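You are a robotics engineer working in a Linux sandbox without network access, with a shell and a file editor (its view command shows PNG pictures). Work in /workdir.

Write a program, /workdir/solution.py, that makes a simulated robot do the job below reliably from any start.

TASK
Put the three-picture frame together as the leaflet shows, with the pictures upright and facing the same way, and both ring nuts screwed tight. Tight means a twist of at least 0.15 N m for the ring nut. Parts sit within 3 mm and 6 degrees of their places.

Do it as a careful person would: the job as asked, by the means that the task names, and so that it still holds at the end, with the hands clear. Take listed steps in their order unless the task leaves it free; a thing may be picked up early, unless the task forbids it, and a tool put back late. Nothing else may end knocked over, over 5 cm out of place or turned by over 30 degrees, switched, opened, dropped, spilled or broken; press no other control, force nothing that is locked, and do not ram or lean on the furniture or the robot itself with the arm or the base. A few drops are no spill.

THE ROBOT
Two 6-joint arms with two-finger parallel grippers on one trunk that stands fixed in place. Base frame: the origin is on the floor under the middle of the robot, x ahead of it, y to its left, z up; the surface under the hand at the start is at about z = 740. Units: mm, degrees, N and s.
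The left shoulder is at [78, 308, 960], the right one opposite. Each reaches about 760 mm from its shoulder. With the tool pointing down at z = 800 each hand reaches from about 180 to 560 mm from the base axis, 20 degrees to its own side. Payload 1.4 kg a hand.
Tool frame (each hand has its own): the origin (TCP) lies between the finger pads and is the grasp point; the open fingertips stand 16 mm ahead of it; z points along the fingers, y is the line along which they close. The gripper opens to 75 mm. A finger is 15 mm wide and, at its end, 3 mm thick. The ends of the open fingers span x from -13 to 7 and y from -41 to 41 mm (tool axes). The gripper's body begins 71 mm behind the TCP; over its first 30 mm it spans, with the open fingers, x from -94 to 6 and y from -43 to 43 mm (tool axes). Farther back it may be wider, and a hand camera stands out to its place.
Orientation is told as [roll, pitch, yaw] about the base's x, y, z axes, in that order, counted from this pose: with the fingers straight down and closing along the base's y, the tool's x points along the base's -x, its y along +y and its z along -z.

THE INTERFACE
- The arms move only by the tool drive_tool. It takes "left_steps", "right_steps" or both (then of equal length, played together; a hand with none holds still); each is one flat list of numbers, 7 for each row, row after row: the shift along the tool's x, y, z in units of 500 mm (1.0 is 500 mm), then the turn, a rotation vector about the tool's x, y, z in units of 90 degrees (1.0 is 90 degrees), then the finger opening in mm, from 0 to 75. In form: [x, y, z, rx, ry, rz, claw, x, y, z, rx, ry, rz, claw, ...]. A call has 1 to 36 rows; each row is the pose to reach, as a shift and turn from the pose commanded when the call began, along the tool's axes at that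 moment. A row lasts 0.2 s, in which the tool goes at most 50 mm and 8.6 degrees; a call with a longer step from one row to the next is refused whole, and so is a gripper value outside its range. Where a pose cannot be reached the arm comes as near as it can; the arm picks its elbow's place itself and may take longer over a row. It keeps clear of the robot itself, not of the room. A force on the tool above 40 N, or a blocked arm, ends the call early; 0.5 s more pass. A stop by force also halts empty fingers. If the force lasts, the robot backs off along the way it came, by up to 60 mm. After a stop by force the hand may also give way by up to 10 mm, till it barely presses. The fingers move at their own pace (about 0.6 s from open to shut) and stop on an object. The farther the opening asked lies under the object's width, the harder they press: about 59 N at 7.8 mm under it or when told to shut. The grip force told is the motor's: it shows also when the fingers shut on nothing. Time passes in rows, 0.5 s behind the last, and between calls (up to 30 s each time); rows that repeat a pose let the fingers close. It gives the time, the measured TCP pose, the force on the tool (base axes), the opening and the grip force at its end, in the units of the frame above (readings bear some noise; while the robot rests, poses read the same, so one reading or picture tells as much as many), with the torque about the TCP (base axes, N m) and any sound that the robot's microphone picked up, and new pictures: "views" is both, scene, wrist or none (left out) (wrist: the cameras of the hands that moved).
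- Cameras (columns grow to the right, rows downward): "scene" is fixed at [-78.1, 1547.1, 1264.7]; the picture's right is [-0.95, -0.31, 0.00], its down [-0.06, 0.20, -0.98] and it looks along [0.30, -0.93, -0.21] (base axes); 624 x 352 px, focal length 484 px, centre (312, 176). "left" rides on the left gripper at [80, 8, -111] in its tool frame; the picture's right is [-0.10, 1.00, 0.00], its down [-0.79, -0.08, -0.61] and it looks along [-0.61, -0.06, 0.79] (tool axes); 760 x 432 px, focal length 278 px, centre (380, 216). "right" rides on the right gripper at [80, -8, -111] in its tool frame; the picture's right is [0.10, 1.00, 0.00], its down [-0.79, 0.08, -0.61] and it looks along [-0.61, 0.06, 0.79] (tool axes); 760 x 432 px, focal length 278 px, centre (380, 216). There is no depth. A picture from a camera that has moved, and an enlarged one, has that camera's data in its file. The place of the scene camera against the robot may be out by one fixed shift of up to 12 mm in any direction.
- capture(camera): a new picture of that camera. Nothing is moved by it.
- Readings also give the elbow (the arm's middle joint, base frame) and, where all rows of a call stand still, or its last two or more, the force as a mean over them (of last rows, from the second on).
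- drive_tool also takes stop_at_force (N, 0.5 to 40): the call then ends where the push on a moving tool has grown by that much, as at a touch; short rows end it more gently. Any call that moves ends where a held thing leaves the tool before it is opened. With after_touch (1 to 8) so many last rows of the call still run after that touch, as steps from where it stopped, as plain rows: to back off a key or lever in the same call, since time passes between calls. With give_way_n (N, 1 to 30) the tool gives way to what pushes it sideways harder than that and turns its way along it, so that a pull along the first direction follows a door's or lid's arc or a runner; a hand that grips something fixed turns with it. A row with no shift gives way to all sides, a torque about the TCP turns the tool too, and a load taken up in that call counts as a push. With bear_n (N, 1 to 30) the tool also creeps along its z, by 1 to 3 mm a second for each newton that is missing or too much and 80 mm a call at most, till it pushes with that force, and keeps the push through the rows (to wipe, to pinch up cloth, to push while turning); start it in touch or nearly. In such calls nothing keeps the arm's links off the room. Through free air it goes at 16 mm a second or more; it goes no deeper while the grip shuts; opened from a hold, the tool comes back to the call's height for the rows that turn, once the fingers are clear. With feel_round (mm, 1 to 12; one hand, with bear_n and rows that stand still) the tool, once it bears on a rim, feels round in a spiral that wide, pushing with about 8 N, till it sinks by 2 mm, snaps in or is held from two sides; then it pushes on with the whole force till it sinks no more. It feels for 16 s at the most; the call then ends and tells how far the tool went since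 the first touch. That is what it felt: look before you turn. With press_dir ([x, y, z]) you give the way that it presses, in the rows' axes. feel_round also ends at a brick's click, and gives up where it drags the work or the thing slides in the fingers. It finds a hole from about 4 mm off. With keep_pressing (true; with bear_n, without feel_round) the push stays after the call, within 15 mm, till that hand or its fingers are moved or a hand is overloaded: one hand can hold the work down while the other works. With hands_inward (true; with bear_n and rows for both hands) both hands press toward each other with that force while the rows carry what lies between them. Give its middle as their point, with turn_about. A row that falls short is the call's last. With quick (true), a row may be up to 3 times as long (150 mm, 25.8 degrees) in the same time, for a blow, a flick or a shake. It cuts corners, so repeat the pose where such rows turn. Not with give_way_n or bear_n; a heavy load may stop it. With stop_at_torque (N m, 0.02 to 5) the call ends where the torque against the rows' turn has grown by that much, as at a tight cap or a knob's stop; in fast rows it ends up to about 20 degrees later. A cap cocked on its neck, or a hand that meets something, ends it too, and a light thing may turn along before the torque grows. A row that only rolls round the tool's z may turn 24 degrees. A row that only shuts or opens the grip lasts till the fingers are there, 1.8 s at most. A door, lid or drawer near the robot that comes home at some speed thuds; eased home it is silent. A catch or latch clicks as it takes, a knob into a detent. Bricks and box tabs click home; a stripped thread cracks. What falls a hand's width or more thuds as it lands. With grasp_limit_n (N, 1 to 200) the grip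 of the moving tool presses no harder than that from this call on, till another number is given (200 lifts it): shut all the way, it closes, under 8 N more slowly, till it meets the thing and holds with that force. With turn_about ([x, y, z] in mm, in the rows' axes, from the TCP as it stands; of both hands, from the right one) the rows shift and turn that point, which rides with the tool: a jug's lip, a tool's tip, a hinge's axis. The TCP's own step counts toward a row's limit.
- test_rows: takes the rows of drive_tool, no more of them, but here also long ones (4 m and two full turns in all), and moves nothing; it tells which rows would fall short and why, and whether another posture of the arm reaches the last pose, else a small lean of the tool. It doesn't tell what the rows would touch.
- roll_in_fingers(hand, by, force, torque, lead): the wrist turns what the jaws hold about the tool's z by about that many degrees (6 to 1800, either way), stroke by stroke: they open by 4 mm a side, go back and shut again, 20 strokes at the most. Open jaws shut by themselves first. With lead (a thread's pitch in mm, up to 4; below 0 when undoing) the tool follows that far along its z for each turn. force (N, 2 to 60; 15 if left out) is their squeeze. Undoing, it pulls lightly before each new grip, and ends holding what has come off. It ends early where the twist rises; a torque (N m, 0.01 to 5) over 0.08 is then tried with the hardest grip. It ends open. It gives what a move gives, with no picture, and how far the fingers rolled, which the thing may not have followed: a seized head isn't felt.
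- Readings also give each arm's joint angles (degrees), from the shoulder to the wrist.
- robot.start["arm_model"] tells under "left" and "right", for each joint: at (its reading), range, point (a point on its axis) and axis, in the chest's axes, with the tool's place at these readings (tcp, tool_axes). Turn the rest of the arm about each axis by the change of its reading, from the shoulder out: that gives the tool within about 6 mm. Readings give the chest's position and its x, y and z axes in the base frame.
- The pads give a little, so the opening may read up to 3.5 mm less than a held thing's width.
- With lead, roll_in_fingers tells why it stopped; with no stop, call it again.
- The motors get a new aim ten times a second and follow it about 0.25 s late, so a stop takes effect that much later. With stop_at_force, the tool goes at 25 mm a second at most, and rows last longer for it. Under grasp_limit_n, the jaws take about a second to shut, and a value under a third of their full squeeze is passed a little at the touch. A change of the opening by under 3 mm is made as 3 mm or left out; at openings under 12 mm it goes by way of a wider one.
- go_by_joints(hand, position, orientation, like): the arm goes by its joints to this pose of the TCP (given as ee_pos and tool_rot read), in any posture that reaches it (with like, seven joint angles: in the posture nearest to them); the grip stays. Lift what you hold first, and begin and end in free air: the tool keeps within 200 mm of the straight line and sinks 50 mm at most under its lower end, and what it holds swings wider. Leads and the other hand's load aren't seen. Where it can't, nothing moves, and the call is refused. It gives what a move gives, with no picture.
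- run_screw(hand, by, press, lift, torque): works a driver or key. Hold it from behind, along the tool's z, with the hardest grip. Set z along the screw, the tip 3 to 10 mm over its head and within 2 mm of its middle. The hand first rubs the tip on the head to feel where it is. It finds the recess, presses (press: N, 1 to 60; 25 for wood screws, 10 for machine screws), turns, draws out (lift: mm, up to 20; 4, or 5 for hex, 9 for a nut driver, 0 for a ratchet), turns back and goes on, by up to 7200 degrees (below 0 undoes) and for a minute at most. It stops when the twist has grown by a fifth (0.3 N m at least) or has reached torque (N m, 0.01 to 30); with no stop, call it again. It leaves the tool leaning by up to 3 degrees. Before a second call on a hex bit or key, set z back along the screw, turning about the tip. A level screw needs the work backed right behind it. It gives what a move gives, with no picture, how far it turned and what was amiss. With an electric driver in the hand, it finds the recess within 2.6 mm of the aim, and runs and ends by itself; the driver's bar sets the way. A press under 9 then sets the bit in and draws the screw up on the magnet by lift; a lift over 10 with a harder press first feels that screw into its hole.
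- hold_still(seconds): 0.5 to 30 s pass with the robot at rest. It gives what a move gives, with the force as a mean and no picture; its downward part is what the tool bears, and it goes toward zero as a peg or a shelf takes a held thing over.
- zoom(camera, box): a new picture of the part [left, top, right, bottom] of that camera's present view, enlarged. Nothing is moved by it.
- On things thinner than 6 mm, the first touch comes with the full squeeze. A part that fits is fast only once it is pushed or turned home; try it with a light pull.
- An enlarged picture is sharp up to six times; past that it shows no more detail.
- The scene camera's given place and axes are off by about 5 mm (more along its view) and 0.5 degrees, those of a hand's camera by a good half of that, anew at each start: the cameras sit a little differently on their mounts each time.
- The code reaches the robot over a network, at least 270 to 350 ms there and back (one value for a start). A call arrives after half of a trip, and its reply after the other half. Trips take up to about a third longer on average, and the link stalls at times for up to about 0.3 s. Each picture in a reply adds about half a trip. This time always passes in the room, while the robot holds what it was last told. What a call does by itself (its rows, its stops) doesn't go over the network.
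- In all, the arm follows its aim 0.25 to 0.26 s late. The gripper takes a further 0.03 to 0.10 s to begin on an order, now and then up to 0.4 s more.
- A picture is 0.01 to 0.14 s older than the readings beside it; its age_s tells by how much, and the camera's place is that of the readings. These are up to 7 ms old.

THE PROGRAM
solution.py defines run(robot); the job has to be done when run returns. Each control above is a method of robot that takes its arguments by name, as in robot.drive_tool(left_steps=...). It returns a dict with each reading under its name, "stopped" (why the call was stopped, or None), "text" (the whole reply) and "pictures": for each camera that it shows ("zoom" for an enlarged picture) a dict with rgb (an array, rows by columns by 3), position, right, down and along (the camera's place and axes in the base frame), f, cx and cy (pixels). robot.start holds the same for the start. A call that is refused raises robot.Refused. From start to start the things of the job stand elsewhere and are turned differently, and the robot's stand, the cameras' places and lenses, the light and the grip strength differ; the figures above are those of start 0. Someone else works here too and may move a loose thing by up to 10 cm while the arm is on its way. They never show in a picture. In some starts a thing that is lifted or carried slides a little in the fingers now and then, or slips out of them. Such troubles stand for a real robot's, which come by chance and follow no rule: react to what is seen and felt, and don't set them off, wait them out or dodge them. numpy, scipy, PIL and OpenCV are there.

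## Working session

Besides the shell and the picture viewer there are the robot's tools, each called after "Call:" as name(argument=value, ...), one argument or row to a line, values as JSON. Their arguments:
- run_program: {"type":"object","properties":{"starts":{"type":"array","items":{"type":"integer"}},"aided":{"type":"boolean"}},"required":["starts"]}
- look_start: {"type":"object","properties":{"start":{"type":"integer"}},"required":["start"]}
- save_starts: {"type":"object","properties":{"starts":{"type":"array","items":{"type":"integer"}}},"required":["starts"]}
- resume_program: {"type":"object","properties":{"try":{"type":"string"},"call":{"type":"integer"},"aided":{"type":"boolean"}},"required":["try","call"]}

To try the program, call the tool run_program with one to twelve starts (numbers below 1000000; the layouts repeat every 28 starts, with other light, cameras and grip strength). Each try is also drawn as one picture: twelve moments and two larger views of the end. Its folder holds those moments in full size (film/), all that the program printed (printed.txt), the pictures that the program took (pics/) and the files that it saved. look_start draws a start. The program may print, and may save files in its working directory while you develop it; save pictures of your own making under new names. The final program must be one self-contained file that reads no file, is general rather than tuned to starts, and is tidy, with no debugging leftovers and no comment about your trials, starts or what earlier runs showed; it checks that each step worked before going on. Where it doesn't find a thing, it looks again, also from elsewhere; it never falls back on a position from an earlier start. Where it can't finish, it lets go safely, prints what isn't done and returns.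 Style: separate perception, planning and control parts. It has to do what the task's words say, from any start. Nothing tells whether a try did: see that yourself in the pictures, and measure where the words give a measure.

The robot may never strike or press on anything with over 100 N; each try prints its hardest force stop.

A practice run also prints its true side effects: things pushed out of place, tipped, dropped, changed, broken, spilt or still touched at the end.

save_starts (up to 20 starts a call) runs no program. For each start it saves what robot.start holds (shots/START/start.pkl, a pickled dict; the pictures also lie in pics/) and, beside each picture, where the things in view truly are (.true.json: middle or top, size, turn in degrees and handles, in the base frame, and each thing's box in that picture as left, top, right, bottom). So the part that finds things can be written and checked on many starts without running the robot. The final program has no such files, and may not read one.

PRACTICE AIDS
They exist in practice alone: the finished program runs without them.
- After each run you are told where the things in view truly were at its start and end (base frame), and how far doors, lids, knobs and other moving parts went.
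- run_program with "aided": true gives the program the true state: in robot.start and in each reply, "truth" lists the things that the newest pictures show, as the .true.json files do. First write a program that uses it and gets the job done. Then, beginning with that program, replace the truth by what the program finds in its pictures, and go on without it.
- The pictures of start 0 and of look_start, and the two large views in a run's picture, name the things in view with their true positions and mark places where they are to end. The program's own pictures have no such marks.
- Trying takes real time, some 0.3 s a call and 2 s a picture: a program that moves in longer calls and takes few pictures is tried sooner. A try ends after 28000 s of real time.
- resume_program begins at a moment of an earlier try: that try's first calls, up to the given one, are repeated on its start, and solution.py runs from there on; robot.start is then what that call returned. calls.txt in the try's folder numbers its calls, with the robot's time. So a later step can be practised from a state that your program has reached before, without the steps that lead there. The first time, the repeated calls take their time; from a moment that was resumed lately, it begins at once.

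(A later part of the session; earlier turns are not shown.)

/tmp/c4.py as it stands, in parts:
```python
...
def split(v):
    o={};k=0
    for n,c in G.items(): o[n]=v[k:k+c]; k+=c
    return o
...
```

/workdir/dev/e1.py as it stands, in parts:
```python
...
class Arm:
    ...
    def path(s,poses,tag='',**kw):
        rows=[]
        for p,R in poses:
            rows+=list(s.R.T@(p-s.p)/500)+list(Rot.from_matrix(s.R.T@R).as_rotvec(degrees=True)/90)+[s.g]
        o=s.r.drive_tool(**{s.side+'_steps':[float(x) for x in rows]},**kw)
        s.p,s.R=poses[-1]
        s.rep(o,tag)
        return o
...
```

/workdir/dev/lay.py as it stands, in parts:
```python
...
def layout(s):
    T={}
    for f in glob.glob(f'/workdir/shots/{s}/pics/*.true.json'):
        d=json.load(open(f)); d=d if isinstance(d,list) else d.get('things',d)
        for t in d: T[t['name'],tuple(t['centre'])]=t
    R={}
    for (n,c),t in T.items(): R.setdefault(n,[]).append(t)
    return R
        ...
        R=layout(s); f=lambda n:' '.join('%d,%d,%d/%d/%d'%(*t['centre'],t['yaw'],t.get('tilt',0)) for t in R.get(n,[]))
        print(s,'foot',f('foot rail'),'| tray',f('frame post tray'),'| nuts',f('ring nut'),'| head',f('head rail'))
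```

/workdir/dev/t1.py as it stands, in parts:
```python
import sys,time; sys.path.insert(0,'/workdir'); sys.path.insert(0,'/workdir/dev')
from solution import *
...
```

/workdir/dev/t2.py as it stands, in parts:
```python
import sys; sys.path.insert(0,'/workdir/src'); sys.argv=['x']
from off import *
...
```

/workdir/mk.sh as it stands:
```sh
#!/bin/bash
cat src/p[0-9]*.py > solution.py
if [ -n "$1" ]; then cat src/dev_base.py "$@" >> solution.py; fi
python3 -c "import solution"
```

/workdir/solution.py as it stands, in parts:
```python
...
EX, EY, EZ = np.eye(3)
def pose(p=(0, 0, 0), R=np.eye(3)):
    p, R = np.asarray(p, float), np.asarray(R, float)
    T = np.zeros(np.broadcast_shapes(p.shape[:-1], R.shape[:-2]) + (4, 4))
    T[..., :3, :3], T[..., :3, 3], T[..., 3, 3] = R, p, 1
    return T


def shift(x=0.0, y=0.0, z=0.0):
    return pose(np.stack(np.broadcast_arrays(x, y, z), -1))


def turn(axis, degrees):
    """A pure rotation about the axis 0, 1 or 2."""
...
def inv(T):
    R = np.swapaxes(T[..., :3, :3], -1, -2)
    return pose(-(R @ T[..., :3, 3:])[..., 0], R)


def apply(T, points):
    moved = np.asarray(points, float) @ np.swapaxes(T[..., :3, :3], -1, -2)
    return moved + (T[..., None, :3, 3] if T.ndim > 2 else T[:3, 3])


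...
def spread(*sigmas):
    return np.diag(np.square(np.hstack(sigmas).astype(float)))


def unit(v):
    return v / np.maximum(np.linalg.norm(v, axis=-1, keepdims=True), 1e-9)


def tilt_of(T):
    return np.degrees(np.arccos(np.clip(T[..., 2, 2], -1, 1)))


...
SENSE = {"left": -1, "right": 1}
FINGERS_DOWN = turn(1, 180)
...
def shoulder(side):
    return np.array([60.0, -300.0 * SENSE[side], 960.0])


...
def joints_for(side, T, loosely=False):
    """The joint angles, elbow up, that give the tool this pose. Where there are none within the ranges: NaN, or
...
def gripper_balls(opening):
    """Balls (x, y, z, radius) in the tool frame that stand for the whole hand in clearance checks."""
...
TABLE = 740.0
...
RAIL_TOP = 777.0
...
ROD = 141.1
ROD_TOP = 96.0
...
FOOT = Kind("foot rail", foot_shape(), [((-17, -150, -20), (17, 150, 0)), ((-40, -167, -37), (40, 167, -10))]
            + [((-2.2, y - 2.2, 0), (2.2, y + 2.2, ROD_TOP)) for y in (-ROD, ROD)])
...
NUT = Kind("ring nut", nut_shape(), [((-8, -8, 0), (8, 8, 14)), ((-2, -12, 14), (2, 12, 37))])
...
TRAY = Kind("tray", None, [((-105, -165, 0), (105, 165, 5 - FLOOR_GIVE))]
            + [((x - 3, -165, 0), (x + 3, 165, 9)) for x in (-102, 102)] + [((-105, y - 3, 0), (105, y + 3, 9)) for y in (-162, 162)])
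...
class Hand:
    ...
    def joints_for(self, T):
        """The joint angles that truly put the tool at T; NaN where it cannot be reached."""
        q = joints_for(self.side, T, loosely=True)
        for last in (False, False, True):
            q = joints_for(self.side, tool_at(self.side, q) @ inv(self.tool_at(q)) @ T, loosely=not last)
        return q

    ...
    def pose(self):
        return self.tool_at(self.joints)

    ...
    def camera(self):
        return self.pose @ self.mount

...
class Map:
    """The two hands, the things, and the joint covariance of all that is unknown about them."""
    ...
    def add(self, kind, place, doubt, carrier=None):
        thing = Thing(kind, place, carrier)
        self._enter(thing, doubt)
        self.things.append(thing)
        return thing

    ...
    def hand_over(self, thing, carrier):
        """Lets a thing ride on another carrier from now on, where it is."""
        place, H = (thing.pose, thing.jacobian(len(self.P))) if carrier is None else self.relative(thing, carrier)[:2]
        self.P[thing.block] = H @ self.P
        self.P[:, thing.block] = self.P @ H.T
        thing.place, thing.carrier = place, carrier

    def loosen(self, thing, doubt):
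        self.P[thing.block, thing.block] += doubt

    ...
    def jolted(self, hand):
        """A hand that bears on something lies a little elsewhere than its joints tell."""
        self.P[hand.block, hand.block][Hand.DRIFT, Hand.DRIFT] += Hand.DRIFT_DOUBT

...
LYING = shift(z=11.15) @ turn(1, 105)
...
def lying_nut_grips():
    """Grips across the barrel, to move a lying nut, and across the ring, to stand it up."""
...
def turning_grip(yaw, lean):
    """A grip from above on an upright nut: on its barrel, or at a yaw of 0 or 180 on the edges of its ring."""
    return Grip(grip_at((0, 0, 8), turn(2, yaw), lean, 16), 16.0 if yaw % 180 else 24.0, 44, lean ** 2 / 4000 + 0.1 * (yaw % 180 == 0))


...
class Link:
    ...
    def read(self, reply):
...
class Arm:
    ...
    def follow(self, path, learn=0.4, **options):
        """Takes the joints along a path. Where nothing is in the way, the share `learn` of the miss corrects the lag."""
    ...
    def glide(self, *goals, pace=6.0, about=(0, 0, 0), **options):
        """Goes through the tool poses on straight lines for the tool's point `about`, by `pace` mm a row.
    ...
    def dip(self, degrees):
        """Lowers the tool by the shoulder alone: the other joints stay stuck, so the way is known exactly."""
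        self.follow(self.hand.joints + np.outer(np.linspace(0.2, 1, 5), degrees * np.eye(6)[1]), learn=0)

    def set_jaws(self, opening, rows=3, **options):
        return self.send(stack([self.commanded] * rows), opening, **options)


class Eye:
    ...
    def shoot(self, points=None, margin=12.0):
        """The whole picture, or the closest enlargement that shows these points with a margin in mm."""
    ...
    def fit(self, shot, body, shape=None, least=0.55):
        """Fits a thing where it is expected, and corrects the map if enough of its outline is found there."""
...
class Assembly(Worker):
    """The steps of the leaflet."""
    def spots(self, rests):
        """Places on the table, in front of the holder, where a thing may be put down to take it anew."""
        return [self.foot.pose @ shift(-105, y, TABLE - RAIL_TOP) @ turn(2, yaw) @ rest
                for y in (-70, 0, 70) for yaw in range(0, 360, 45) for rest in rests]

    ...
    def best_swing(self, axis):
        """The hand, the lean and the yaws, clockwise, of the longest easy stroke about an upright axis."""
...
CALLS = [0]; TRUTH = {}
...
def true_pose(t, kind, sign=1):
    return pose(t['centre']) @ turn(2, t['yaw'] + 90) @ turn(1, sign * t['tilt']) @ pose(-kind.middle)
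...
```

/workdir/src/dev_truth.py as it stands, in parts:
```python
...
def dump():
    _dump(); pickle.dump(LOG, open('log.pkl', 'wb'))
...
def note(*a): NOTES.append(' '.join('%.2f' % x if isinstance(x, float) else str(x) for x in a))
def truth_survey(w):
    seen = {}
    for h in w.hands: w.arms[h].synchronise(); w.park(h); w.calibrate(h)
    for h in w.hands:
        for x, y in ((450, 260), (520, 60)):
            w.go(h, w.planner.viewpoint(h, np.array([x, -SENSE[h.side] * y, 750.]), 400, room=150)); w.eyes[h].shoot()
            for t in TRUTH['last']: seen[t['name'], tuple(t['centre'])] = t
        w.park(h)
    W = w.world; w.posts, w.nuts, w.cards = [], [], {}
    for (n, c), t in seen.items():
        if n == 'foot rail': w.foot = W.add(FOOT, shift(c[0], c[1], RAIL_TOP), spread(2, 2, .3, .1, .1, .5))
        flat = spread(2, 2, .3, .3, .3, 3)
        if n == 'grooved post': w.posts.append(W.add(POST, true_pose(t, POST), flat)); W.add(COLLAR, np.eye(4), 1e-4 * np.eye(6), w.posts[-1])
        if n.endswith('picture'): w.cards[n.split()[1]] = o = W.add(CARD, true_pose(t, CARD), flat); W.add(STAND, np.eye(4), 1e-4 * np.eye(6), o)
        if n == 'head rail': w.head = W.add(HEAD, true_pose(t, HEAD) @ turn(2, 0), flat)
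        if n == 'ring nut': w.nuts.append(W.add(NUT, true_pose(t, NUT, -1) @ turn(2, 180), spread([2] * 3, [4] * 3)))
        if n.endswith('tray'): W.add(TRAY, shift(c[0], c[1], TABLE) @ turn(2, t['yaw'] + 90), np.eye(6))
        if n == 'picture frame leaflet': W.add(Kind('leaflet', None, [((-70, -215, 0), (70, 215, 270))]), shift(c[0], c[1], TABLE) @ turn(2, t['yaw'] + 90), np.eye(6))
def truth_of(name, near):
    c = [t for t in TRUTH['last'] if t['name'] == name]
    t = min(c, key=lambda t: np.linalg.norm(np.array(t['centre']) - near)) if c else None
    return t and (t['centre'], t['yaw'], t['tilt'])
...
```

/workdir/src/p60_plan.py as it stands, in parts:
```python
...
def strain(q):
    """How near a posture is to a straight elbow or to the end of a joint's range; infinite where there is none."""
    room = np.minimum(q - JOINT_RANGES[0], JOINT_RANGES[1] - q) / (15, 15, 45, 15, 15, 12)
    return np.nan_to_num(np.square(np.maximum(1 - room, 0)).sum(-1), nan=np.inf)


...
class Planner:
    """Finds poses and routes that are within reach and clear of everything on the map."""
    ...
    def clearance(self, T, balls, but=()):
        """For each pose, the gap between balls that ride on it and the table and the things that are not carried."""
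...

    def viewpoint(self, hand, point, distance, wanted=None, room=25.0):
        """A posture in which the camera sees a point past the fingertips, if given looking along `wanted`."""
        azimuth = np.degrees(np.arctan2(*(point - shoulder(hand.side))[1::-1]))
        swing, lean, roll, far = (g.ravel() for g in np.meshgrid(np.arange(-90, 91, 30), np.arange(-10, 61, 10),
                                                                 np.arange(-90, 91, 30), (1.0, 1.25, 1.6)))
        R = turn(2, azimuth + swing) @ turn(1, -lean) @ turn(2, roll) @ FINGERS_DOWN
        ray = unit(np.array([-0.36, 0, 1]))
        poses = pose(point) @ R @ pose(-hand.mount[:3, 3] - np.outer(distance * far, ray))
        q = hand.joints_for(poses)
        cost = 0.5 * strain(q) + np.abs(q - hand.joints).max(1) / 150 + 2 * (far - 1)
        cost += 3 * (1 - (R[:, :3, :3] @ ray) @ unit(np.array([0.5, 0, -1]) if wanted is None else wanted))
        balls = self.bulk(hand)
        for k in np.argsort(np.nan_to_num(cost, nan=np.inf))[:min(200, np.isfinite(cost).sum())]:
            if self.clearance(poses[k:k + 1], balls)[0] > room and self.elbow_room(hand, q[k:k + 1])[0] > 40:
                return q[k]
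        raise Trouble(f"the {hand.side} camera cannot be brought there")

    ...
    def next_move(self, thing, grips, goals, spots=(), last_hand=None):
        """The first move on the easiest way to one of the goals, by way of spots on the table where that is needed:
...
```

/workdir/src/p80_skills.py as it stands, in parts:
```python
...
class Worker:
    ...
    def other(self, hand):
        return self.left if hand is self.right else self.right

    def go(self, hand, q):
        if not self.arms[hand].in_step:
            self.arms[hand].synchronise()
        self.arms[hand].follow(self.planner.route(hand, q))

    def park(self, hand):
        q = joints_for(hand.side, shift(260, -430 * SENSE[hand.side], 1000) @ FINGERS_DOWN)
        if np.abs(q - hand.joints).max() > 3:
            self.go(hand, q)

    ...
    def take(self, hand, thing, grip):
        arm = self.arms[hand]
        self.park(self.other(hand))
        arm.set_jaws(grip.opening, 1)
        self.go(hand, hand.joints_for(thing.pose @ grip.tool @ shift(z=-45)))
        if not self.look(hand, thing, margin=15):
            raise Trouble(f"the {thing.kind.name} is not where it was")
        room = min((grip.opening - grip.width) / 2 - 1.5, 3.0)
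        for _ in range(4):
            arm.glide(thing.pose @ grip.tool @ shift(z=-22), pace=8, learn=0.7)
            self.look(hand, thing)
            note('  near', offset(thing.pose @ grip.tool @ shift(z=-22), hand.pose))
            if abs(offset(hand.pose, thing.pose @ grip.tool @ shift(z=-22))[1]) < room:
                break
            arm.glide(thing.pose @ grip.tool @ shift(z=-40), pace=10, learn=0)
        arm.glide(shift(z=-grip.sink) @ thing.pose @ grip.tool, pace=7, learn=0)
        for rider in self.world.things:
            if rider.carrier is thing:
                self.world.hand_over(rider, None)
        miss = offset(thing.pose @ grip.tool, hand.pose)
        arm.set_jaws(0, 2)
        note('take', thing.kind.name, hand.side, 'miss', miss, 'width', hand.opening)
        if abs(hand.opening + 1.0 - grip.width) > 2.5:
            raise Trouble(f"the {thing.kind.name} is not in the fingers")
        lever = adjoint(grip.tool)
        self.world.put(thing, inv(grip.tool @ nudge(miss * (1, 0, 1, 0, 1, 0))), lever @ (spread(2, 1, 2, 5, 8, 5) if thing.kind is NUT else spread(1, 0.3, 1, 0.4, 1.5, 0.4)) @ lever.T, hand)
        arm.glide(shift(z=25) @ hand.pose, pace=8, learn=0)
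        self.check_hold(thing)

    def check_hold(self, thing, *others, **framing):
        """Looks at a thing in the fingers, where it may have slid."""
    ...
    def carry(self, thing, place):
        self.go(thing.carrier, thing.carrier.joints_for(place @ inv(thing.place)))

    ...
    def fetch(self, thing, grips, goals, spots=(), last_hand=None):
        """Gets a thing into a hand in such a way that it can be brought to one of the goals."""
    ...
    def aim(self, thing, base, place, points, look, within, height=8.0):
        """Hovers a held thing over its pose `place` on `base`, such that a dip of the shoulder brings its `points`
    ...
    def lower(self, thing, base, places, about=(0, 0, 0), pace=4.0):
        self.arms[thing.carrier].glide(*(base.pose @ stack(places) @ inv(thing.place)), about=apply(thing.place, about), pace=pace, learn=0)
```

```bash
cd /workdir; python3 - <<'E'
import re
p='src/p60_plan.py'; s=open(p).read()
s=s.replace('''    def viewpoint(self, hand, point, distance, wanted=None, room=25.0):
        """A posture in which the camera sees a point past the fingertips, if given looking along `wanted`."""
        azimuth = np.degrees(np.arctan2(*(point - shoulder(hand.side))[1::-1]))
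        swing, lean, roll, far = (g.ravel() for g in np.meshgrid(np.arange(-90, 91, 30), np.arange(-10, 61, 10),
                                                                 np.arange(-90, 91, 30), (1.0, 1.25, 1.6)))''','''    def viewpoint(self, hand, point, distance, wanted=None, room=25.0):
        """A posture in which the camera sees a point past the fingertips, if given looking along `wanted`."""
        azimuth = np.degrees(np.arctan2(*(point - shoulder(hand.side))[1::-1]))
        swing, lean, roll, far = (g.ravel() for g in np.meshgrid(np.arange(-90, 91, 30), np.arange(-10, 71, 10),
                                                                 np.arange(-90, 91, 30), (1.0, 1.25, 1.6)))''')
s=s.replace('''        cost += 3 * (1 - (R[:, :3, :3] @ ray) @ unit(np.array([0.5, 0, -1]) if wanted is None else wanted))
''','''        cost += 3 * (1 - ((R[:, :3, :3] @ ray) @ unit(np.atleast_2d((0.5, 0, -1) if wanted is None else wanted)).T).max(1))
''')
open(p,'w').write(s)
p='src/p80_skills.py'; s=open(p).read()
s=s.replace("if abs(hand.opening + 1.0 - grip.width) > 2.5:","if not -5.0 < hand.opening - grip.width < 1.5:")
open(p,'w').write(s)
E
cat > src/dev_nut.py <<'E'
def AGAIN(attempt): return False
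def swing_of(w, hand, axis, hold):
    yaws = np.arange(360.0, -361, -5)
    T = axis @ turn(2, yaws) @ inv(hold)
    ok = (strain(hand.joints_for(T)) < 0.4) & (strain(hand.joints_for(shift(z=25) @ T)) < 0.6) & (w.planner.clearance(T, gripper_balls(44)) > 2)
    easy = yaws[ok]
    return max(np.split(easy, np.flatnonzero(np.diff(easy) < -5) + 1), key=len)
def nut_test(w):
    foot, W, P = w.foot, w.world, w.planner
    def grips(n): return lying_nut_grips() if tilt_of(n.pose) > 45 else [turning_grip(a, l) for a in (0, 90, 180, 270) for l in (20, 30, 40)]
    def goals(y): return [foot.pose @ shift(0, y, 103) @ turn(2, a - np.array([0, 20, 40])) for a in range(0, 360, 20)]
    opts = [(P.next_move(n, grips(n), goals(y), w.spots([LYING if tilt_of(n.pose) > 45 else np.eye(4)])).cost, k, y) for k, n in enumerate(w.nuts) for y in (-ROD, ROD)]
    note(np.array(opts).ravel()); _, k, y = min(opts); nut = w.nuts[k]
    hand = w.fetch(nut, grips(nut), goals(y), w.spots([LYING if tilt_of(nut.pose) > 45 else np.eye(4)])).hand; arm = w.arms[hand]; watcher = w.other(hand)
    top = shift(0, y, ROD_TOP)
    yaws = swing_of(w, hand, foot.pose @ top @ shift(z=3), nut.place); note('swing', hand.side, y, yaws[0], yaws[-1]); yaws = yaws[len(yaws) // 5:]
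    mouth = top @ turn(2, yaws[0])
    w.carry(nut, foot.pose @ shift(z=25) @ mouth); w.eyes[hand].fit(w.eyes[hand].shoot(), foot)
    tip = apply(foot.pose, top[:3, 3]); own = unit((tip - hand.camera[:3, 3]) * (1, 1, 0)); across = np.cross(own, EZ)
    w.go(watcher, P.viewpoint(watcher, tip, 230, np.array([across - 0.35 * EZ, -across - 0.35 * EZ]), room=15))
    note('views', unit(tip - hand.camera[:3, 3]), unit(tip - watcher.camera[:3, 3]), np.linalg.norm(tip - watcher.camera[:3, 3]), 'q', hand.joints)
    w.eyes[watcher].fit(w.eyes[watcher].shoot(), foot)
    def look(held=True):
        near = apply(foot.pose, [(0, y, 50)])
        a = w.look(hand, nut, foot, also=near); b = w.look(watcher, nut, foot, also=near)
        return a, b
    def tell(what, r):
        s = hand.side
        note(what, 'c%d' % CALLS[0], 'F', np.array(r[s + '_force']), 'M', np.array(r[s + '_moment']), 'w', hand.opening, r.get('sound') or '')
    def see(tag, loose=1):
        W.loosen(nut, loose * spread([.5] * 3, 2, 2, 5)); ok = look(); p = inv(foot.pose) @ nut.pose
        note('  nut', tag, ok, p[:3, 3] - top[:3, 3], 'tilt', p[:2, 2] * 57.3, 'yaw %.0f' % np.degrees(np.arctan2(p[1, 0], p[0, 0])), truth_of('ring nut', nut.pose[:3, 3]), truth_of('foot rail', tip)); return p[2, 3], ok
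    w.check_hold(nut)
    for attempt in range(3):
        rate, height = w.aim(nut, foot, mouth, np.zeros((1, 3)), look, (0.6, 0.6), 6)
        arm.dip(rate * (height + 2.5)); W.jolted(hand); z, _ = see('peck', 0.1)
        p = inv(foot.pose @ top) @ nut.pose
        if np.linalg.norm(p[:2, 3]) < 1.6: break
        w.lower(nut, foot, [shift(z=15) @ mouth])
    for k in range(2):
        arm.dip(rate * 2.5); W.jolted(hand); z, _ = see('dip', 0.1)
    variant = int(w.link.robot.start['left_ee_pos'][0] * 10) % 2; note('VARIANT', variant)
    if variant:
        tell('turn', arm.follow(hand.joints_for(foot.pose @ shift(0, y, z - 3) @ turn(2, yaws) @ inv(nut.place)), learn=0)); W.jolted(hand); z, _ = see('turned')
    width = hand.opening; W.hand_over(nut, foot); arm.set_jaws(width + 9); z, ok = see('open', 4)
    if not any(ok): return
    arm.set_jaws(44); arm.glide(hand.pose @ shift(z=-40)); z, ok = see('left')
    if not any(ok): return
    w.park(watcher)
    hand, lean, yaws = w.best_swing(apply(foot.pose, (0, y, 92))); note('swing', hand.side, lean, yaws[0], yaws[-1]); arm = w.arms[hand]; w.park(w.other(hand))
    tool = turning_grip(0, lean).tool; arm.set_jaws(44)
    w.go(hand, hand.joints_for(foot.pose @ shift(0, y, z + 45) @ turn(2, yaws[0]) @ tool))
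    def look(): return w.look(hand, nut, foot, also=apply(foot.pose, [(0, y, 50)])),
    z, ok = see('over')
    arm.glide(foot.pose @ shift(0, y, z) @ turn(2, yaws[0]) @ tool); z, ok = see('at')
    for k in range(8):
        if not any(ok): break
        tell('grip', arm.set_jaws(0, 2)); W.hand_over(nut, hand); see('gripped', 30)
        for part in np.array_split(yaws, 2):
            tell('turn', arm.follow(hand.joints_for(foot.pose @ shift(0, y, z - 2) @ turn(2, part) @ tool), learn=0))
        W.jolted(hand); z, ok = see('turned'); W.hand_over(nut, foot); arm.set_jaws(44); z, ok = see('open')
        tell('back', arm.follow(hand.joints_for(foot.pose @ shift(0, y, z) @ turn(2, yaws[::-1]) @ tool))); z, ok = see('back')
    arm.glide(hand.pose @ shift(z=-40))
def run(robot):
  try:
    w = Assembly(robot); W, P = w.world, w.planner; truth_survey(w); foot = w.foot; w.standing = {}
    for h in w.hands:
        for k in range(2):
            w.go(h, P.viewpoint(h, foot.pose[:3, 3] - (0, 60 * SENSE[h.side], 0), 260, np.array([.5, -(k * .6 - .7) * SENSE[h.side], -1]))); w.eyes[h].fit(w.eyes[h].shoot(), foot)
        w.park(h)
    nut_test(w)
  except Exception: traceback.print_exc()
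  finally: dump()
E
./mk.sh src/dev_truth.py src/dev_nut.py
cat > dev/nutplan.py <<'E'
import sys,time; sys.path.insert(0,'/workdir'); sys.path.insert(0,'/workdir/dev')
from solution import *; from lay import layout
for s in range(0,20):
    R=layout(s); w=Assembly.__new__(Assembly); W=w.world=Map(); w.planner=Planner(W); w.hands=tuple(W.hands.values())
    for h in w.hands: h.reading=joints_for(h.side, shift(260, -430 * SENSE[h.side], 1000) @ FINGERS_DOWN)
    t=R['frame post tray'][0]; c=t['centre']; W.add(TRAY, shift(c[0], c[1], TABLE) @ turn(2, t['yaw'] + 90), np.eye(6))
    f=R['foot rail'][0]['centre'] if 'foot rail' in R else (415+50*round((c[0]-400)/50),-130+50*round((c[1]-185)/55))
    foot=w.foot=W.add(FOOT,shift(f[0],f[1],RAIL_TOP),np.eye(6)); out=[]
    def goals(y): return [foot.pose @ shift(0, y, 103) @ turn(2, a - np.array([0, 20, 40])) for a in range(0, 360, 20)]
    for t in R['ring nut']:
        if t['tilt']<45: continue
        n=W.add(NUT,true_pose(t,NUT,-1)@turn(2,180),np.eye(6)); t0=time.time()
        G=lying_nut_grips(); out.append(str(t['centre'][:2]))
        for y in (-ROD,ROD):
            m=w.planner.next_move(n,G,goals(y),w.spots([LYING]))
            out.append('%.2f %s w%.0f g%d %s'%(m.cost,m.hand.side[0],m.grip.width,[g is m.grip for g in G].index(True),'F' if m.final else '-'))
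    print(s,f[:2],*out,'%.1fs'%(time.time()-t0),flush=True)
E
timeout 500 python3 dev/nutplan.py
```

```text
0 [465.0, -130.0] [597.0, 177.0] 1.12 l w24 g26 - 1.06 l w24 g26 - [535.0, 88.0] 1.27 l w16 g22 - 1.20 l w16 g22 - 2.2s
1 [465.0, -80.0] [551.0, 104.0] inf l w16 g0 F inf l w16 g0 F [606.0, 214.0] 1.69 l w16 g8 - 0.98 l w16 g8 - 2.2s
2 [415.0, -130.0] [493.0, 162.0] 0.34 l w24 g31 F 1.12 l w24 g31 F [527.0, 235.0] 1.12 l w24 g38 - 1.72 l w24 g44 - 2.1s
3 (415, -30) [554.0, 254.0] 0.94 l w24 g35 - 1.16 l w24 g36 - [528.0, 298.0] 0.88 l w16 g12 - 0.88 l w16 g12 - 2.3s
4 [515.0, -130.0] [589.0, 131.0] 1.53 l w16 g22 - 0.99 l w16 g22 - [572.0, 195.0] 1.66 l w16 g16 - 1.12 l w16 g16 - 2.3s
5 (465, -30) [540.0, 260.0] 0.99 l w16 g12 - 0.99 l w16 g12 - [590.0, 292.0] 0.98 l w24 g38 - 1.04 l w24 g41 - 2.5s
6 (465, 20) [561.0, 299.0] 1.05 l w16 g8 - 1.07 l w16 g13 - [592.0, 347.0] inf l w16 g0 F inf l w16 g0 F 2.4s
7 (515, -130) [664.0, 75.0] 3.16 l w24 g25 - 2.62 l w24 g25 - 2.1s
8 [465.0, -80.0] [518.0, 157.0] 1.16 l w16 g11 - 1.12 l w16 g16 - [651.0, 279.0] 1.36 l w24 g45 - 1.39 l w24 g45 - 2.4s
9 [415.0, -30.0] [551.0, 329.0] 0.98 l w16 g7 - 0.98 l w16 g7 - [576.0, 135.0] 1.07 l w16 g13 - 1.07 l w16 g13 - 2.5s
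10 [465.0, 20.0] [562.0, 218.0] inf l w16 g0 F inf l w16 g0 F [539.0, 367.0] 1.18 l w16 g23 - 1.17 l w24 g27 - 2.5s
11 (515, -30) [653.0, 322.0] 1.17 l w16 g0 - 1.37 l w16 g0 - 2.4s
12 (515, -80) [622.0, 204.0] 1.18 l w24 g45 - 0.97 l w24 g44 - [637.0, 62.0] inf l w16 g0 F inf l w16 g0 F 2.5s
13 [465.0, -80.0] [527.0, 153.0] 1.06 l w16 g6 - 1.05 l w16 g6 - [537.0, 216.0] 1.89 l w24 g40 - 1.60 l w24 g40 - 2.7s
14 [465.0, 20.0] [514.0, 356.0] 1.31 l w16 g1 - 1.90 l w24 g43 - [633.0, 201.0] 1.41 l w16 g1 - 1.85 l w16 g6 - 2.6s
15 (415, 20) [556.0, 331.0] 0.49 l w24 g33 F 0.96 l w16 g8 - [522.0, 264.0] inf l w16 g0 F inf l w16 g0 F 2.7s
16 (465, -130) [636.0, 195.0] 2.17 l w16 g6 - 2.24 l w16 g6 - [519.0, 127.0] 1.44 l w16 g23 - 1.38 l w16 g23 - 2.4s
17 [465.0, -30.0] [586.0, 319.0] 0.85 l w24 g32 F 1.07 l w16 g11 - [572.0, 265.0] inf l w16 g0 F inf l w16 g0 F 2.5s
18 [465.0, -80.0] [531.0, 192.0] 1.12 l w16 g16 - 1.06 l w16 g16 - [560.0, 275.0] 1.05 l w24 g38 - 1.02 l w24 g41 - 2.5s
19 (415, 70) [509.0, 369.0] 1.05 l w24 g38 - 1.67 l w24 g38 - [473.0, 418.0] inf l w16 g0 F inf l w16 g0 F 2.5s
```

Call:
run_program(
  starts=[2,11,17,15,9,18],
  aided=true,
)

```text
start 2: the program ran to its end; ended at 107 s after 48 calls; force stops 0; side effects: none; picture: runs/021_start2/film.png
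truly, at the start (base frame, mm): grooved post middle [302.0, 237.0, 788.0], turned -92.0 degrees; grooved post middle [298.0, 147.0, 788.0], turned -92.0 degrees; grooved post middle [372.0, 234.0, 788.0], turned -92.0 degrees; grooved post middle [368.0, 144.0, 788.0], turned -92.0 degrees; small flower picture middle [405.0, -495.0, 780.0], turned -84.0 degrees; small elephant picture middle [306.0, -505.0, 780.0], turned -84.0 degrees; small fish picture middle [505.0, -485.0, 780.0], turned -84.0 degrees; head rail middle [396.0, -397.0, 753.0], turned 6.0 degrees; ring nut middle [493.0, 162.0, 751.0], turned -165.0 degrees; ring nut middle [527.0, 235.0, 751.0], turned 62.0 degrees; foot rail middle [415.0, -130.0, 815.0], turned -90.0 degrees; frame holder middle [415.0, -130.0, 753.0], turned -90.0 degrees; frame post tray middle [400.0, 183.0, 748.0], turned -92.0 degrees; small picture tray middle [402.0, -459.0, 749.0], turned -84.0 degrees; picture frame leaflet middle [712.0, -57.0, 873.0], turned -91.0 degrees
truly, at the end (base frame, mm): grooved post middle [302.0, 237.0, 788.0], turned -92.0 degrees; grooved post middle [298.0, 147.0, 788.0], turned -92.0 degrees; grooved post middle [372.0, 234.0, 788.0], turned -92.0 degrees; grooved post middle [368.0, 144.0, 788.0], turned -92.0 degrees; small flower picture middle [405.0, -495.0, 780.0], turned -84.0 degrees; small elephant picture middle [306.0, -505.0, 780.0], turned -84.0 degrees; small fish picture middle [505.0, -485.0, 780.0], turned -84.0 degrees; head rail middle [396.0, -397.0, 753.0], turned 6.0 degrees; ring nut middle [285.0, -55.0, 746.0], turned -92.0 degrees; ring nut middle [527.0, 235.0, 751.0], turned 62.0 degrees; foot rail middle [415.0, -130.0, 815.0], turned -90.0 degrees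; frame holder middle [415.0, -130.0, 753.0], turned -90.0 degrees; frame post tray middle [400.0, 183.0, 748.0], turned -92.0 degrees; small picture tray middle [402.0, -459.0, 749.0], turned -84.0 degrees; picture frame leaflet middle [712.0, -57.0, 873.0], turned -91.0 degrees
Traceback (most recent call last):
  File "solution.py", line 1618, in run
    nut_test(w)
    ~~~~~~~~^^^
  File "solution.py", line 1561, in nut_test
    hand = w.fetch(nut, grips(nut), goals(y), w.spots([LYING if tilt_of(nut.pose) > 45 else np.eye(4)])).hand; arm = w.arms[hand]; watcher = w.other(hand)
           ~~~~~~~^^^^^^^^^^^^^^^^^^^^^^^^^^^^^^^^^^^^^^^^^^^^^^^^^^^^^^^^^^^^^^^^^^^^^^^^^^^^^^^^^^^^^^
  File "solution.py", line 1251, in fetch
    self.take(move.hand, thing, move.grip)
    ~~~~~~~~~^^^^^^^^^^^^^^^^^^^^^^^^^^^^^
  File "solution.py", line 1189, in take
    self.go(hand, hand.joints_for(thing.pose @ grip.tool @ shift(z=-45)))
    ~~~~~~~^^^^^^^^^^^^^^^^^^^^^^^^^^^^^^^^^^^^^^^^^^^^^^^^^^^^^^^^^^^^^^
  File "solution.py", line 1166, in go
    self.arms[hand].follow(self.planner.route(hand, q))
                           ~~~~~~~~~~~~~~~~~~^^^^^^^^^
  File "solution.py", line 892, in route
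    raise Trouble(f"the {hand.side} arm has no clear way")
<run_path>.Trouble: the left arm has no clear way

start 11: the program ran to its end; ended at 340 s after 151 calls; force stops 0; side effects: none; picture: runs/021_start11/film.png
truly, at the start (base frame, mm): grooved post middle [404.0, 319.0, 788.0], turned -89.0 degrees; grooved post middle [406.0, 229.0, 788.0], turned -89.0 degrees; grooved post middle [474.0, 321.0, 788.0], turned -89.0 degrees; grooved post middle [476.0, 231.0, 788.0], turned -89.0 degrees; small flower picture middle [479.0, -392.0, 780.0], turned -84.0 degrees; small elephant picture middle [380.0, -401.0, 780.0], turned -84.0 degrees; small fish picture middle [579.0, -382.0, 780.0], turned -84.0 degrees; head rail middle [470.0, -294.0, 753.0], turned 6.0 degrees; ring nut middle [653.0, 322.0, 752.0], turned 19.0 degrees; ring nut middle [576.0, 233.0, 763.0], turned -89.0 degrees; small picture tray middle [476.0, -356.0, 749.0], turned -84.0 degrees; frame post tray middle [505.0, 271.0, 748.0], turned -89.0 degrees
truly, at the end (base frame, mm): grooved post middle [404.0, 319.0, 788.0], turned -89.0 degrees; grooved post middle [406.0, 229.0, 788.0], turned -89.0 degrees; grooved post middle [474.0, 321.0, 788.0], turned -89.0 degrees; grooved post middle [476.0, 231.0, 788.0], turned -89.0 degrees; small flower picture middle [479.0, -392.0, 780.0], turned -84.0 degrees; small elephant picture middle [380.0, -401.0, 780.0], turned -84.0 degrees; small fish picture middle [579.0, -382.0, 780.0], turned -84.0 degrees; head rail middle [470.0, -294.0, 753.0], turned 6.0 degrees; ring nut middle [653.0, 322.0, 752.0], turned 18.0 degrees; ring nut middle [515.0, 111.0, 884.0], turned -61.0 degrees; foot rail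 middle [515.0, -30.0, 815.0], turned -90.0 degrees; frame holder middle [515.0, -30.0, 753.0], turned -90.0 degrees; frame post tray middle [505.0, 271.0, 748.0], turned -89.0 degrees; small picture tray middle [476.0, -356.0, 749.0], turned -84.0 degrees; picture frame leaflet middle [831.0, 7.0, 873.0], turned -101.0 degrees

start 17: the program ran to its end; ended at 181 s after 88 calls; force stops 0; side effects: none; picture: runs/021_start17/film.png
truly, at the start (base frame, mm): grooved post middle [382.0, 387.0, 788.0], turned -88.0 degrees; grooved post middle [385.0, 297.0, 788.0], turned -88.0 degrees; grooved post middle [452.0, 389.0, 788.0], turned -88.0 degrees; grooved post middle [455.0, 299.0, 788.0], turned -88.0 degrees; small flower picture middle [453.0, -395.0, 780.0], turned -87.0 degrees; small elephant picture middle [353.0, -400.0, 780.0], turned -87.0 degrees; small fish picture middle [553.0, -390.0, 780.0], turned -87.0 degrees; head rail middle [448.0, -297.0, 753.0], turned 3.0 degrees; ring nut middle [586.0, 319.0, 751.0], turned -14.0 degrees; ring nut middle [572.0, 265.0, 751.0], turned 77.0 degrees; small picture tray middle [451.0, -359.0, 749.0], turned -87.0 degrees; foot rail middle [465.0, -30.0, 815.0], turned -90.0 degrees; frame holder middle [465.0, -30.0, 753.0], turned -90.0 degrees; frame post tray middle [484.0, 340.0, 748.0], turned -88.0 degrees
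truly, at the end (base frame, mm): grooved post middle [382.0, 387.0, 788.0], turned -88.0 degrees; grooved post middle [385.0, 297.0, 788.0], turned -88.0 degrees; grooved post middle [452.0, 389.0, 788.0], turned -88.0 degrees; grooved post middle [455.0, 299.0, 788.0], turned -88.0 degrees; small flower picture middle [453.0, -395.0, 780.0], turned -87.0 degrees; small elephant picture middle [353.0, -400.0, 780.0], turned -87.0 degrees; small fish picture middle [553.0, -390.0, 780.0], turned -87.0 degrees; head rail middle [448.0, -297.0, 753.0], turned 3.0 degrees; ring nut middle [465.0, -171.0, 887.0], turned 75.0 degrees; ring nut middle [572.0, 265.0, 751.0], turned 77.0 degrees; small picture tray middle [451.0, -359.0, 749.0], turned -87.0 degrees; frame post tray middle [484.0, 340.0, 748.0], turned -88.0 degrees
Traceback (most recent call last):
  File "solution.py", line 1618, in run
    nut_test(w)
    ~~~~~~~~^^^
  File "solution.py", line 1599, in nut_test
    w.go(hand, hand.joints_for(foot.pose @ shift(0, y, z + 45) @ turn(2, yaws[0]) @ tool))
    ~~~~^^^^^^^^^^^^^^^^^^^^^^^^^^^^^^^^^^^^^^^^^^^^^^^^^^^^^^^^^^^^^^^^^^^^^^^^^^^^^^^^^^
  File "solution.py", line 1166, in go
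    self.arms[hand].follow(self.planner.route(hand, q))
                           ~~~~~~~~~~~~~~~~~~^^^^^^^^^
  File "solution.py", line 875, in route
    raise Trouble(f"the {hand.side} arm cannot reach")
<run_path>.Trouble: the right arm cannot reach

start 15: the program ran to its end; ended at 90 s after 39 calls; force stops 0; side effects: tf tray a is still touched; tf nut1 is still touched; picture: runs/021_start15/film.png
truly, at the start (base frame, mm): grooved post middle [308.0, 389.0, 788.0], turned -92.0 degrees; grooved post middle [305.0, 299.0, 788.0], turned -92.0 degrees; grooved post middle [377.0, 387.0, 788.0], turned -92.0 degrees; grooved post middle [375.0, 297.0, 788.0], turned -92.0 degrees; small flower picture middle [405.0, -356.0, 780.0], turned -83.0 degrees; small elephant picture middle [305.0, -369.0, 780.0], turned -83.0 degrees; small fish picture middle [504.0, -344.0, 780.0], turned -83.0 degrees; head rail middle [392.0, -259.0, 753.0], turned 7.0 degrees; ring nut middle [556.0, 331.0, 752.0], turned 172.0 degrees; ring nut middle [522.0, 264.0, 751.0], turned -16.0 degrees; small picture tray middle [400.0, -321.0, 749.0], turned -83.0 degrees; frame post tray middle [406.0, 336.0, 748.0], turned -92.0 degrees
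truly, at the end (base frame, mm): grooved post middle [308.0, 389.0, 788.0], turned -92.0 degrees; grooved post middle [305.0, 299.0, 788.0], turned -92.0 degrees; grooved post middle [378.0, 387.0, 788.0], turned -92.0 degrees; grooved post middle [375.0, 297.0, 788.0], turned -92.0 degrees; small flower picture middle [405.0, -356.0, 780.0], turned -83.0 degrees; small elephant picture middle [305.0, -369.0, 780.0], turned -83.0 degrees; small fish picture middle [504.0, -344.0, 780.0], turned -83.0 degrees; head rail middle [392.0, -259.0, 753.0], turned 7.0 degrees; ring nut middle [550.0, 332.0, 751.0], turned 144.0 degrees; ring nut middle [522.0, 264.0, 751.0], turned -16.0 degrees; frame post tray middle [406.0, 336.0, 748.0], turned -92.0 degrees; small picture tray middle [400.0, -321.0, 749.0], turned -83.0 degrees; foot rail middle [415.0, 20.0, 815.0], turned -90.0 degrees; frame holder middle [415.0, 20.0, 753.0], turned -90.0 degrees; picture frame leaflet middle [729.0, 22.0, 873.0], turned -88.0 degrees
Traceback (most recent call last):
  File "solution.py", line 1618, in run
    nut_test(w)
    ~~~~~~~~^^^
  File "solution.py", line 1561, in nut_test
    hand = w.fetch(nut, grips(nut), goals(y), w.spots([LYING if tilt_of(nut.pose) > 45 else np.eye(4)])).hand; arm = w.arms[hand]; watcher = w.other(hand)
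           ~~~~~~~^^^^^^^^^^^^^^^^^^^^^^^^^^^^^^^^^^^^^^^^^^^^^^^^^^^^^^^^^^^^^^^^^^^^^^^^^^^^^^^^^^^^^^
  File "solution.py", line 1251, in fetch
    self.take(move.hand, thing, move.grip)
    ~~~~~~~~~^^^^^^^^^^^^^^^^^^^^^^^^^^^^^
  File "solution.py", line 1208, in take
    raise Trouble(f"the {thing.kind.name} is not in the fingers")
<run_path>.Trouble: the ring nut is not in the fingers

start 9: the program ran to its end; ended at 116 s after 49 calls; force stops 0; side effects: none; picture: runs/021_start9/film.png
truly, at the start (base frame, mm): grooved post middle [322.0, 388.0, 788.0], turned -93.0 degrees; grooved post middle [317.0, 298.0, 788.0], turned -93.0 degrees; grooved post middle [392.0, 384.0, 788.0], turned -93.0 degrees; grooved post middle [387.0, 294.0, 788.0], turned -93.0 degrees; small flower picture middle [388.0, -388.0, 780.0], turned -86.0 degrees; small elephant picture middle [288.0, -396.0, 780.0], turned -86.0 degrees; small fish picture middle [487.0, -380.0, 780.0], turned -86.0 degrees; head rail middle [380.0, -290.0, 753.0], turned 4.0 degrees; ring nut middle [551.0, 329.0, 751.0], turned 168.0 degrees; ring nut middle [576.0, 135.0, 746.0], turned 167.0 degrees; small picture tray middle [385.0, -352.0, 749.0], turned -86.0 degrees; foot rail middle [415.0, -30.0, 815.0], turned -90.0 degrees; frame holder middle [415.0, -30.0, 753.0], turned -90.0 degrees; frame post tray middle [419.0, 332.0, 748.0], turned -93.0 degrees
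truly, at the end (base frame, mm): grooved post middle [322.0, 388.0, 788.0], turned -93.0 degrees; grooved post middle [317.0, 298.0, 788.0], turned -93.0 degrees; grooved post middle [392.0, 384.0, 788.0], turned -93.0 degrees; grooved post middle [387.0, 294.0, 788.0], turned -93.0 degrees; small flower picture middle [388.0, -388.0, 780.0], turned -86.0 degrees; small elephant picture middle [288.0, -396.0, 780.0], turned -86.0 degrees; small fish picture middle [487.0, -380.0, 780.0], turned -86.0 degrees; head rail middle [380.0, -290.0, 753.0], turned 4.0 degrees; ring nut middle [298.0, -18.0, 746.0], turned -135.0 degrees; ring nut middle [576.0, 135.0, 746.0], turned 167.0 degrees; small picture tray middle [385.0, -352.0, 749.0], turned -86.0 degrees; frame post tray middle [419.0, 332.0, 748.0], turned -93.0 degrees
Traceback (most recent call last):
  File "solution.py", line 1618, in run
    nut_test(w)
    ~~~~~~~~^^^
  File "solution.py", line 1561, in nut_test
    hand = w.fetch(nut, grips(nut), goals(y), w.spots([LYING if tilt_of(nut.pose) > 45 else np.eye(4)])).hand; arm = w.arms[hand]; watcher = w.other(hand)
           ~~~~~~~^^^^^^^^^^^^^^^^^^^^^^^^^^^^^^^^^^^^^^^^^^^^^^^^^^^^^^^^^^^^^^^^^^^^^^^^^^^^^^^^^^^^^^
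  File "solution.py", line 1251, in fetch
    self.take(move.hand, thing, move.grip)
    ~~~~~~~~~^^^^^^^^^^^^^^^^^^^^^^^^^^^^^
  File "solution.py", line 1189, in take
    self.go(hand, hand.joints_for(thing.pose @ grip.tool @ shift(z=-45)))
    ~~~~~~~^^^^^^^^^^^^^^^^^^^^^^^^^^^^^^^^^^^^^^^^^^^^^^^^^^^^^^^^^^^^^^
  File "solution.py", line 1166, in go
    self.arms[hand].follow(self.planner.route(hand, q))
                           ~~~~~~~~~~~~~~~~~~^^^^^^^^^
  File "solution.py", line 892, in route
    raise Trouble(f"the {hand.side} arm has no clear way")
<run_path>.Trouble: the right arm has no clear way

start 18: the program ran to its end; ended at 92 s after 39 calls; force stops 0; side effects: tf nut2 is still touched; picture: runs/021_start18/film.png
truly, at the start (base frame, mm): grooved post middle [329.0, 283.0, 788.0], turned -94.0 degrees; grooved post middle [323.0, 193.0, 788.0], turned -94.0 degrees; grooved post middle [399.0, 278.0, 788.0], turned -94.0 degrees; grooved post middle [393.0, 188.0, 788.0], turned -94.0 degrees; small flower picture middle [442.0, -442.0, 780.0], turned -87.0 degrees; small elephant picture middle [342.0, -447.0, 780.0], turned -87.0 degrees; small fish picture middle [542.0, -437.0, 780.0], turned -87.0 degrees; head rail middle [437.0, -344.0, 753.0], turned 3.0 degrees; ring nut middle [531.0, 192.0, 751.0], turned -121.0 degrees; ring nut middle [560.0, 275.0, 751.0], turned 39.0 degrees; foot rail middle [465.0, -80.0, 815.0], turned -90.0 degrees; frame holder middle [465.0, -80.0, 753.0], turned -90.0 degrees; frame post tray middle [426.0, 226.0, 748.0], turned -94.0 degrees; small picture tray middle [440.0, -406.0, 749.0], turned -87.0 degrees
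truly, at the end (base frame, mm): grooved post middle [329.0, 282.0, 788.0], turned -94.0 degrees; grooved post middle [322.0, 193.0, 788.0], turned -94.0 degrees; grooved post middle [399.0, 277.0, 788.0], turned -94.0 degrees; grooved post middle [392.0, 188.0, 788.0], turned -94.0 degrees; small flower picture middle [442.0, -442.0, 780.0], turned -87.0 degrees; small elephant picture middle [342.0, -447.0, 780.0], turned -87.0 degrees; small fish picture middle [542.0, -437.0, 780.0], turned -87.0 degrees; head rail middle [437.0, -344.0, 753.0], turned 3.0 degrees; ring nut middle [530.0, 191.0, 751.0], turned -121.0 degrees; ring nut middle [569.0, 271.0, 759.0], turned -13.0 degrees; frame post tray middle [425.0, 225.0, 748.0], turned -94.0 degrees; small picture tray middle [440.0, -406.0, 749.0], turned -87.0 degrees; foot rail middle [465.0, -80.0, 815.0], turned -90.0 degrees; frame holder middle [465.0, -80.0, 753.0], turned -90.0 degrees; picture frame leaflet middle [775.0, -68.0, 873.0], turned -86.0 degrees
Traceback (most recent call last):
  File "solution.py", line 1618, in run
    nut_test(w)
    ~~~~~~~~^^^
  File "solution.py", line 1561, in nut_test
    hand = w.fetch(nut, grips(nut), goals(y), w.spots([LYING if tilt_of(nut.pose) > 45 else np.eye(4)])).hand; arm = w.arms[hand]; watcher = w.other(hand)
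           ~~~~~~~^^^^^^^^^^^^^^^^^^^^^^^^^^^^^^^^^^^^^^^^^^^^^^^^^^^^^^^^^^^^^^^^^^^^^^^^^^^^^^^^^^^^^^
  File "solution.py", line 1251, in fetch
    self.take(move.hand, thing, move.grip)
    ~~~~~~~~~^^^^^^^^^^^^^^^^^^^^^^^^^^^^^
  File "solution.py", line 1208, in take
    raise Trouble(f"the {thing.kind.name} is not in the fingers")
<run_path>.Trouble: the ring nut is not in the fingers
```

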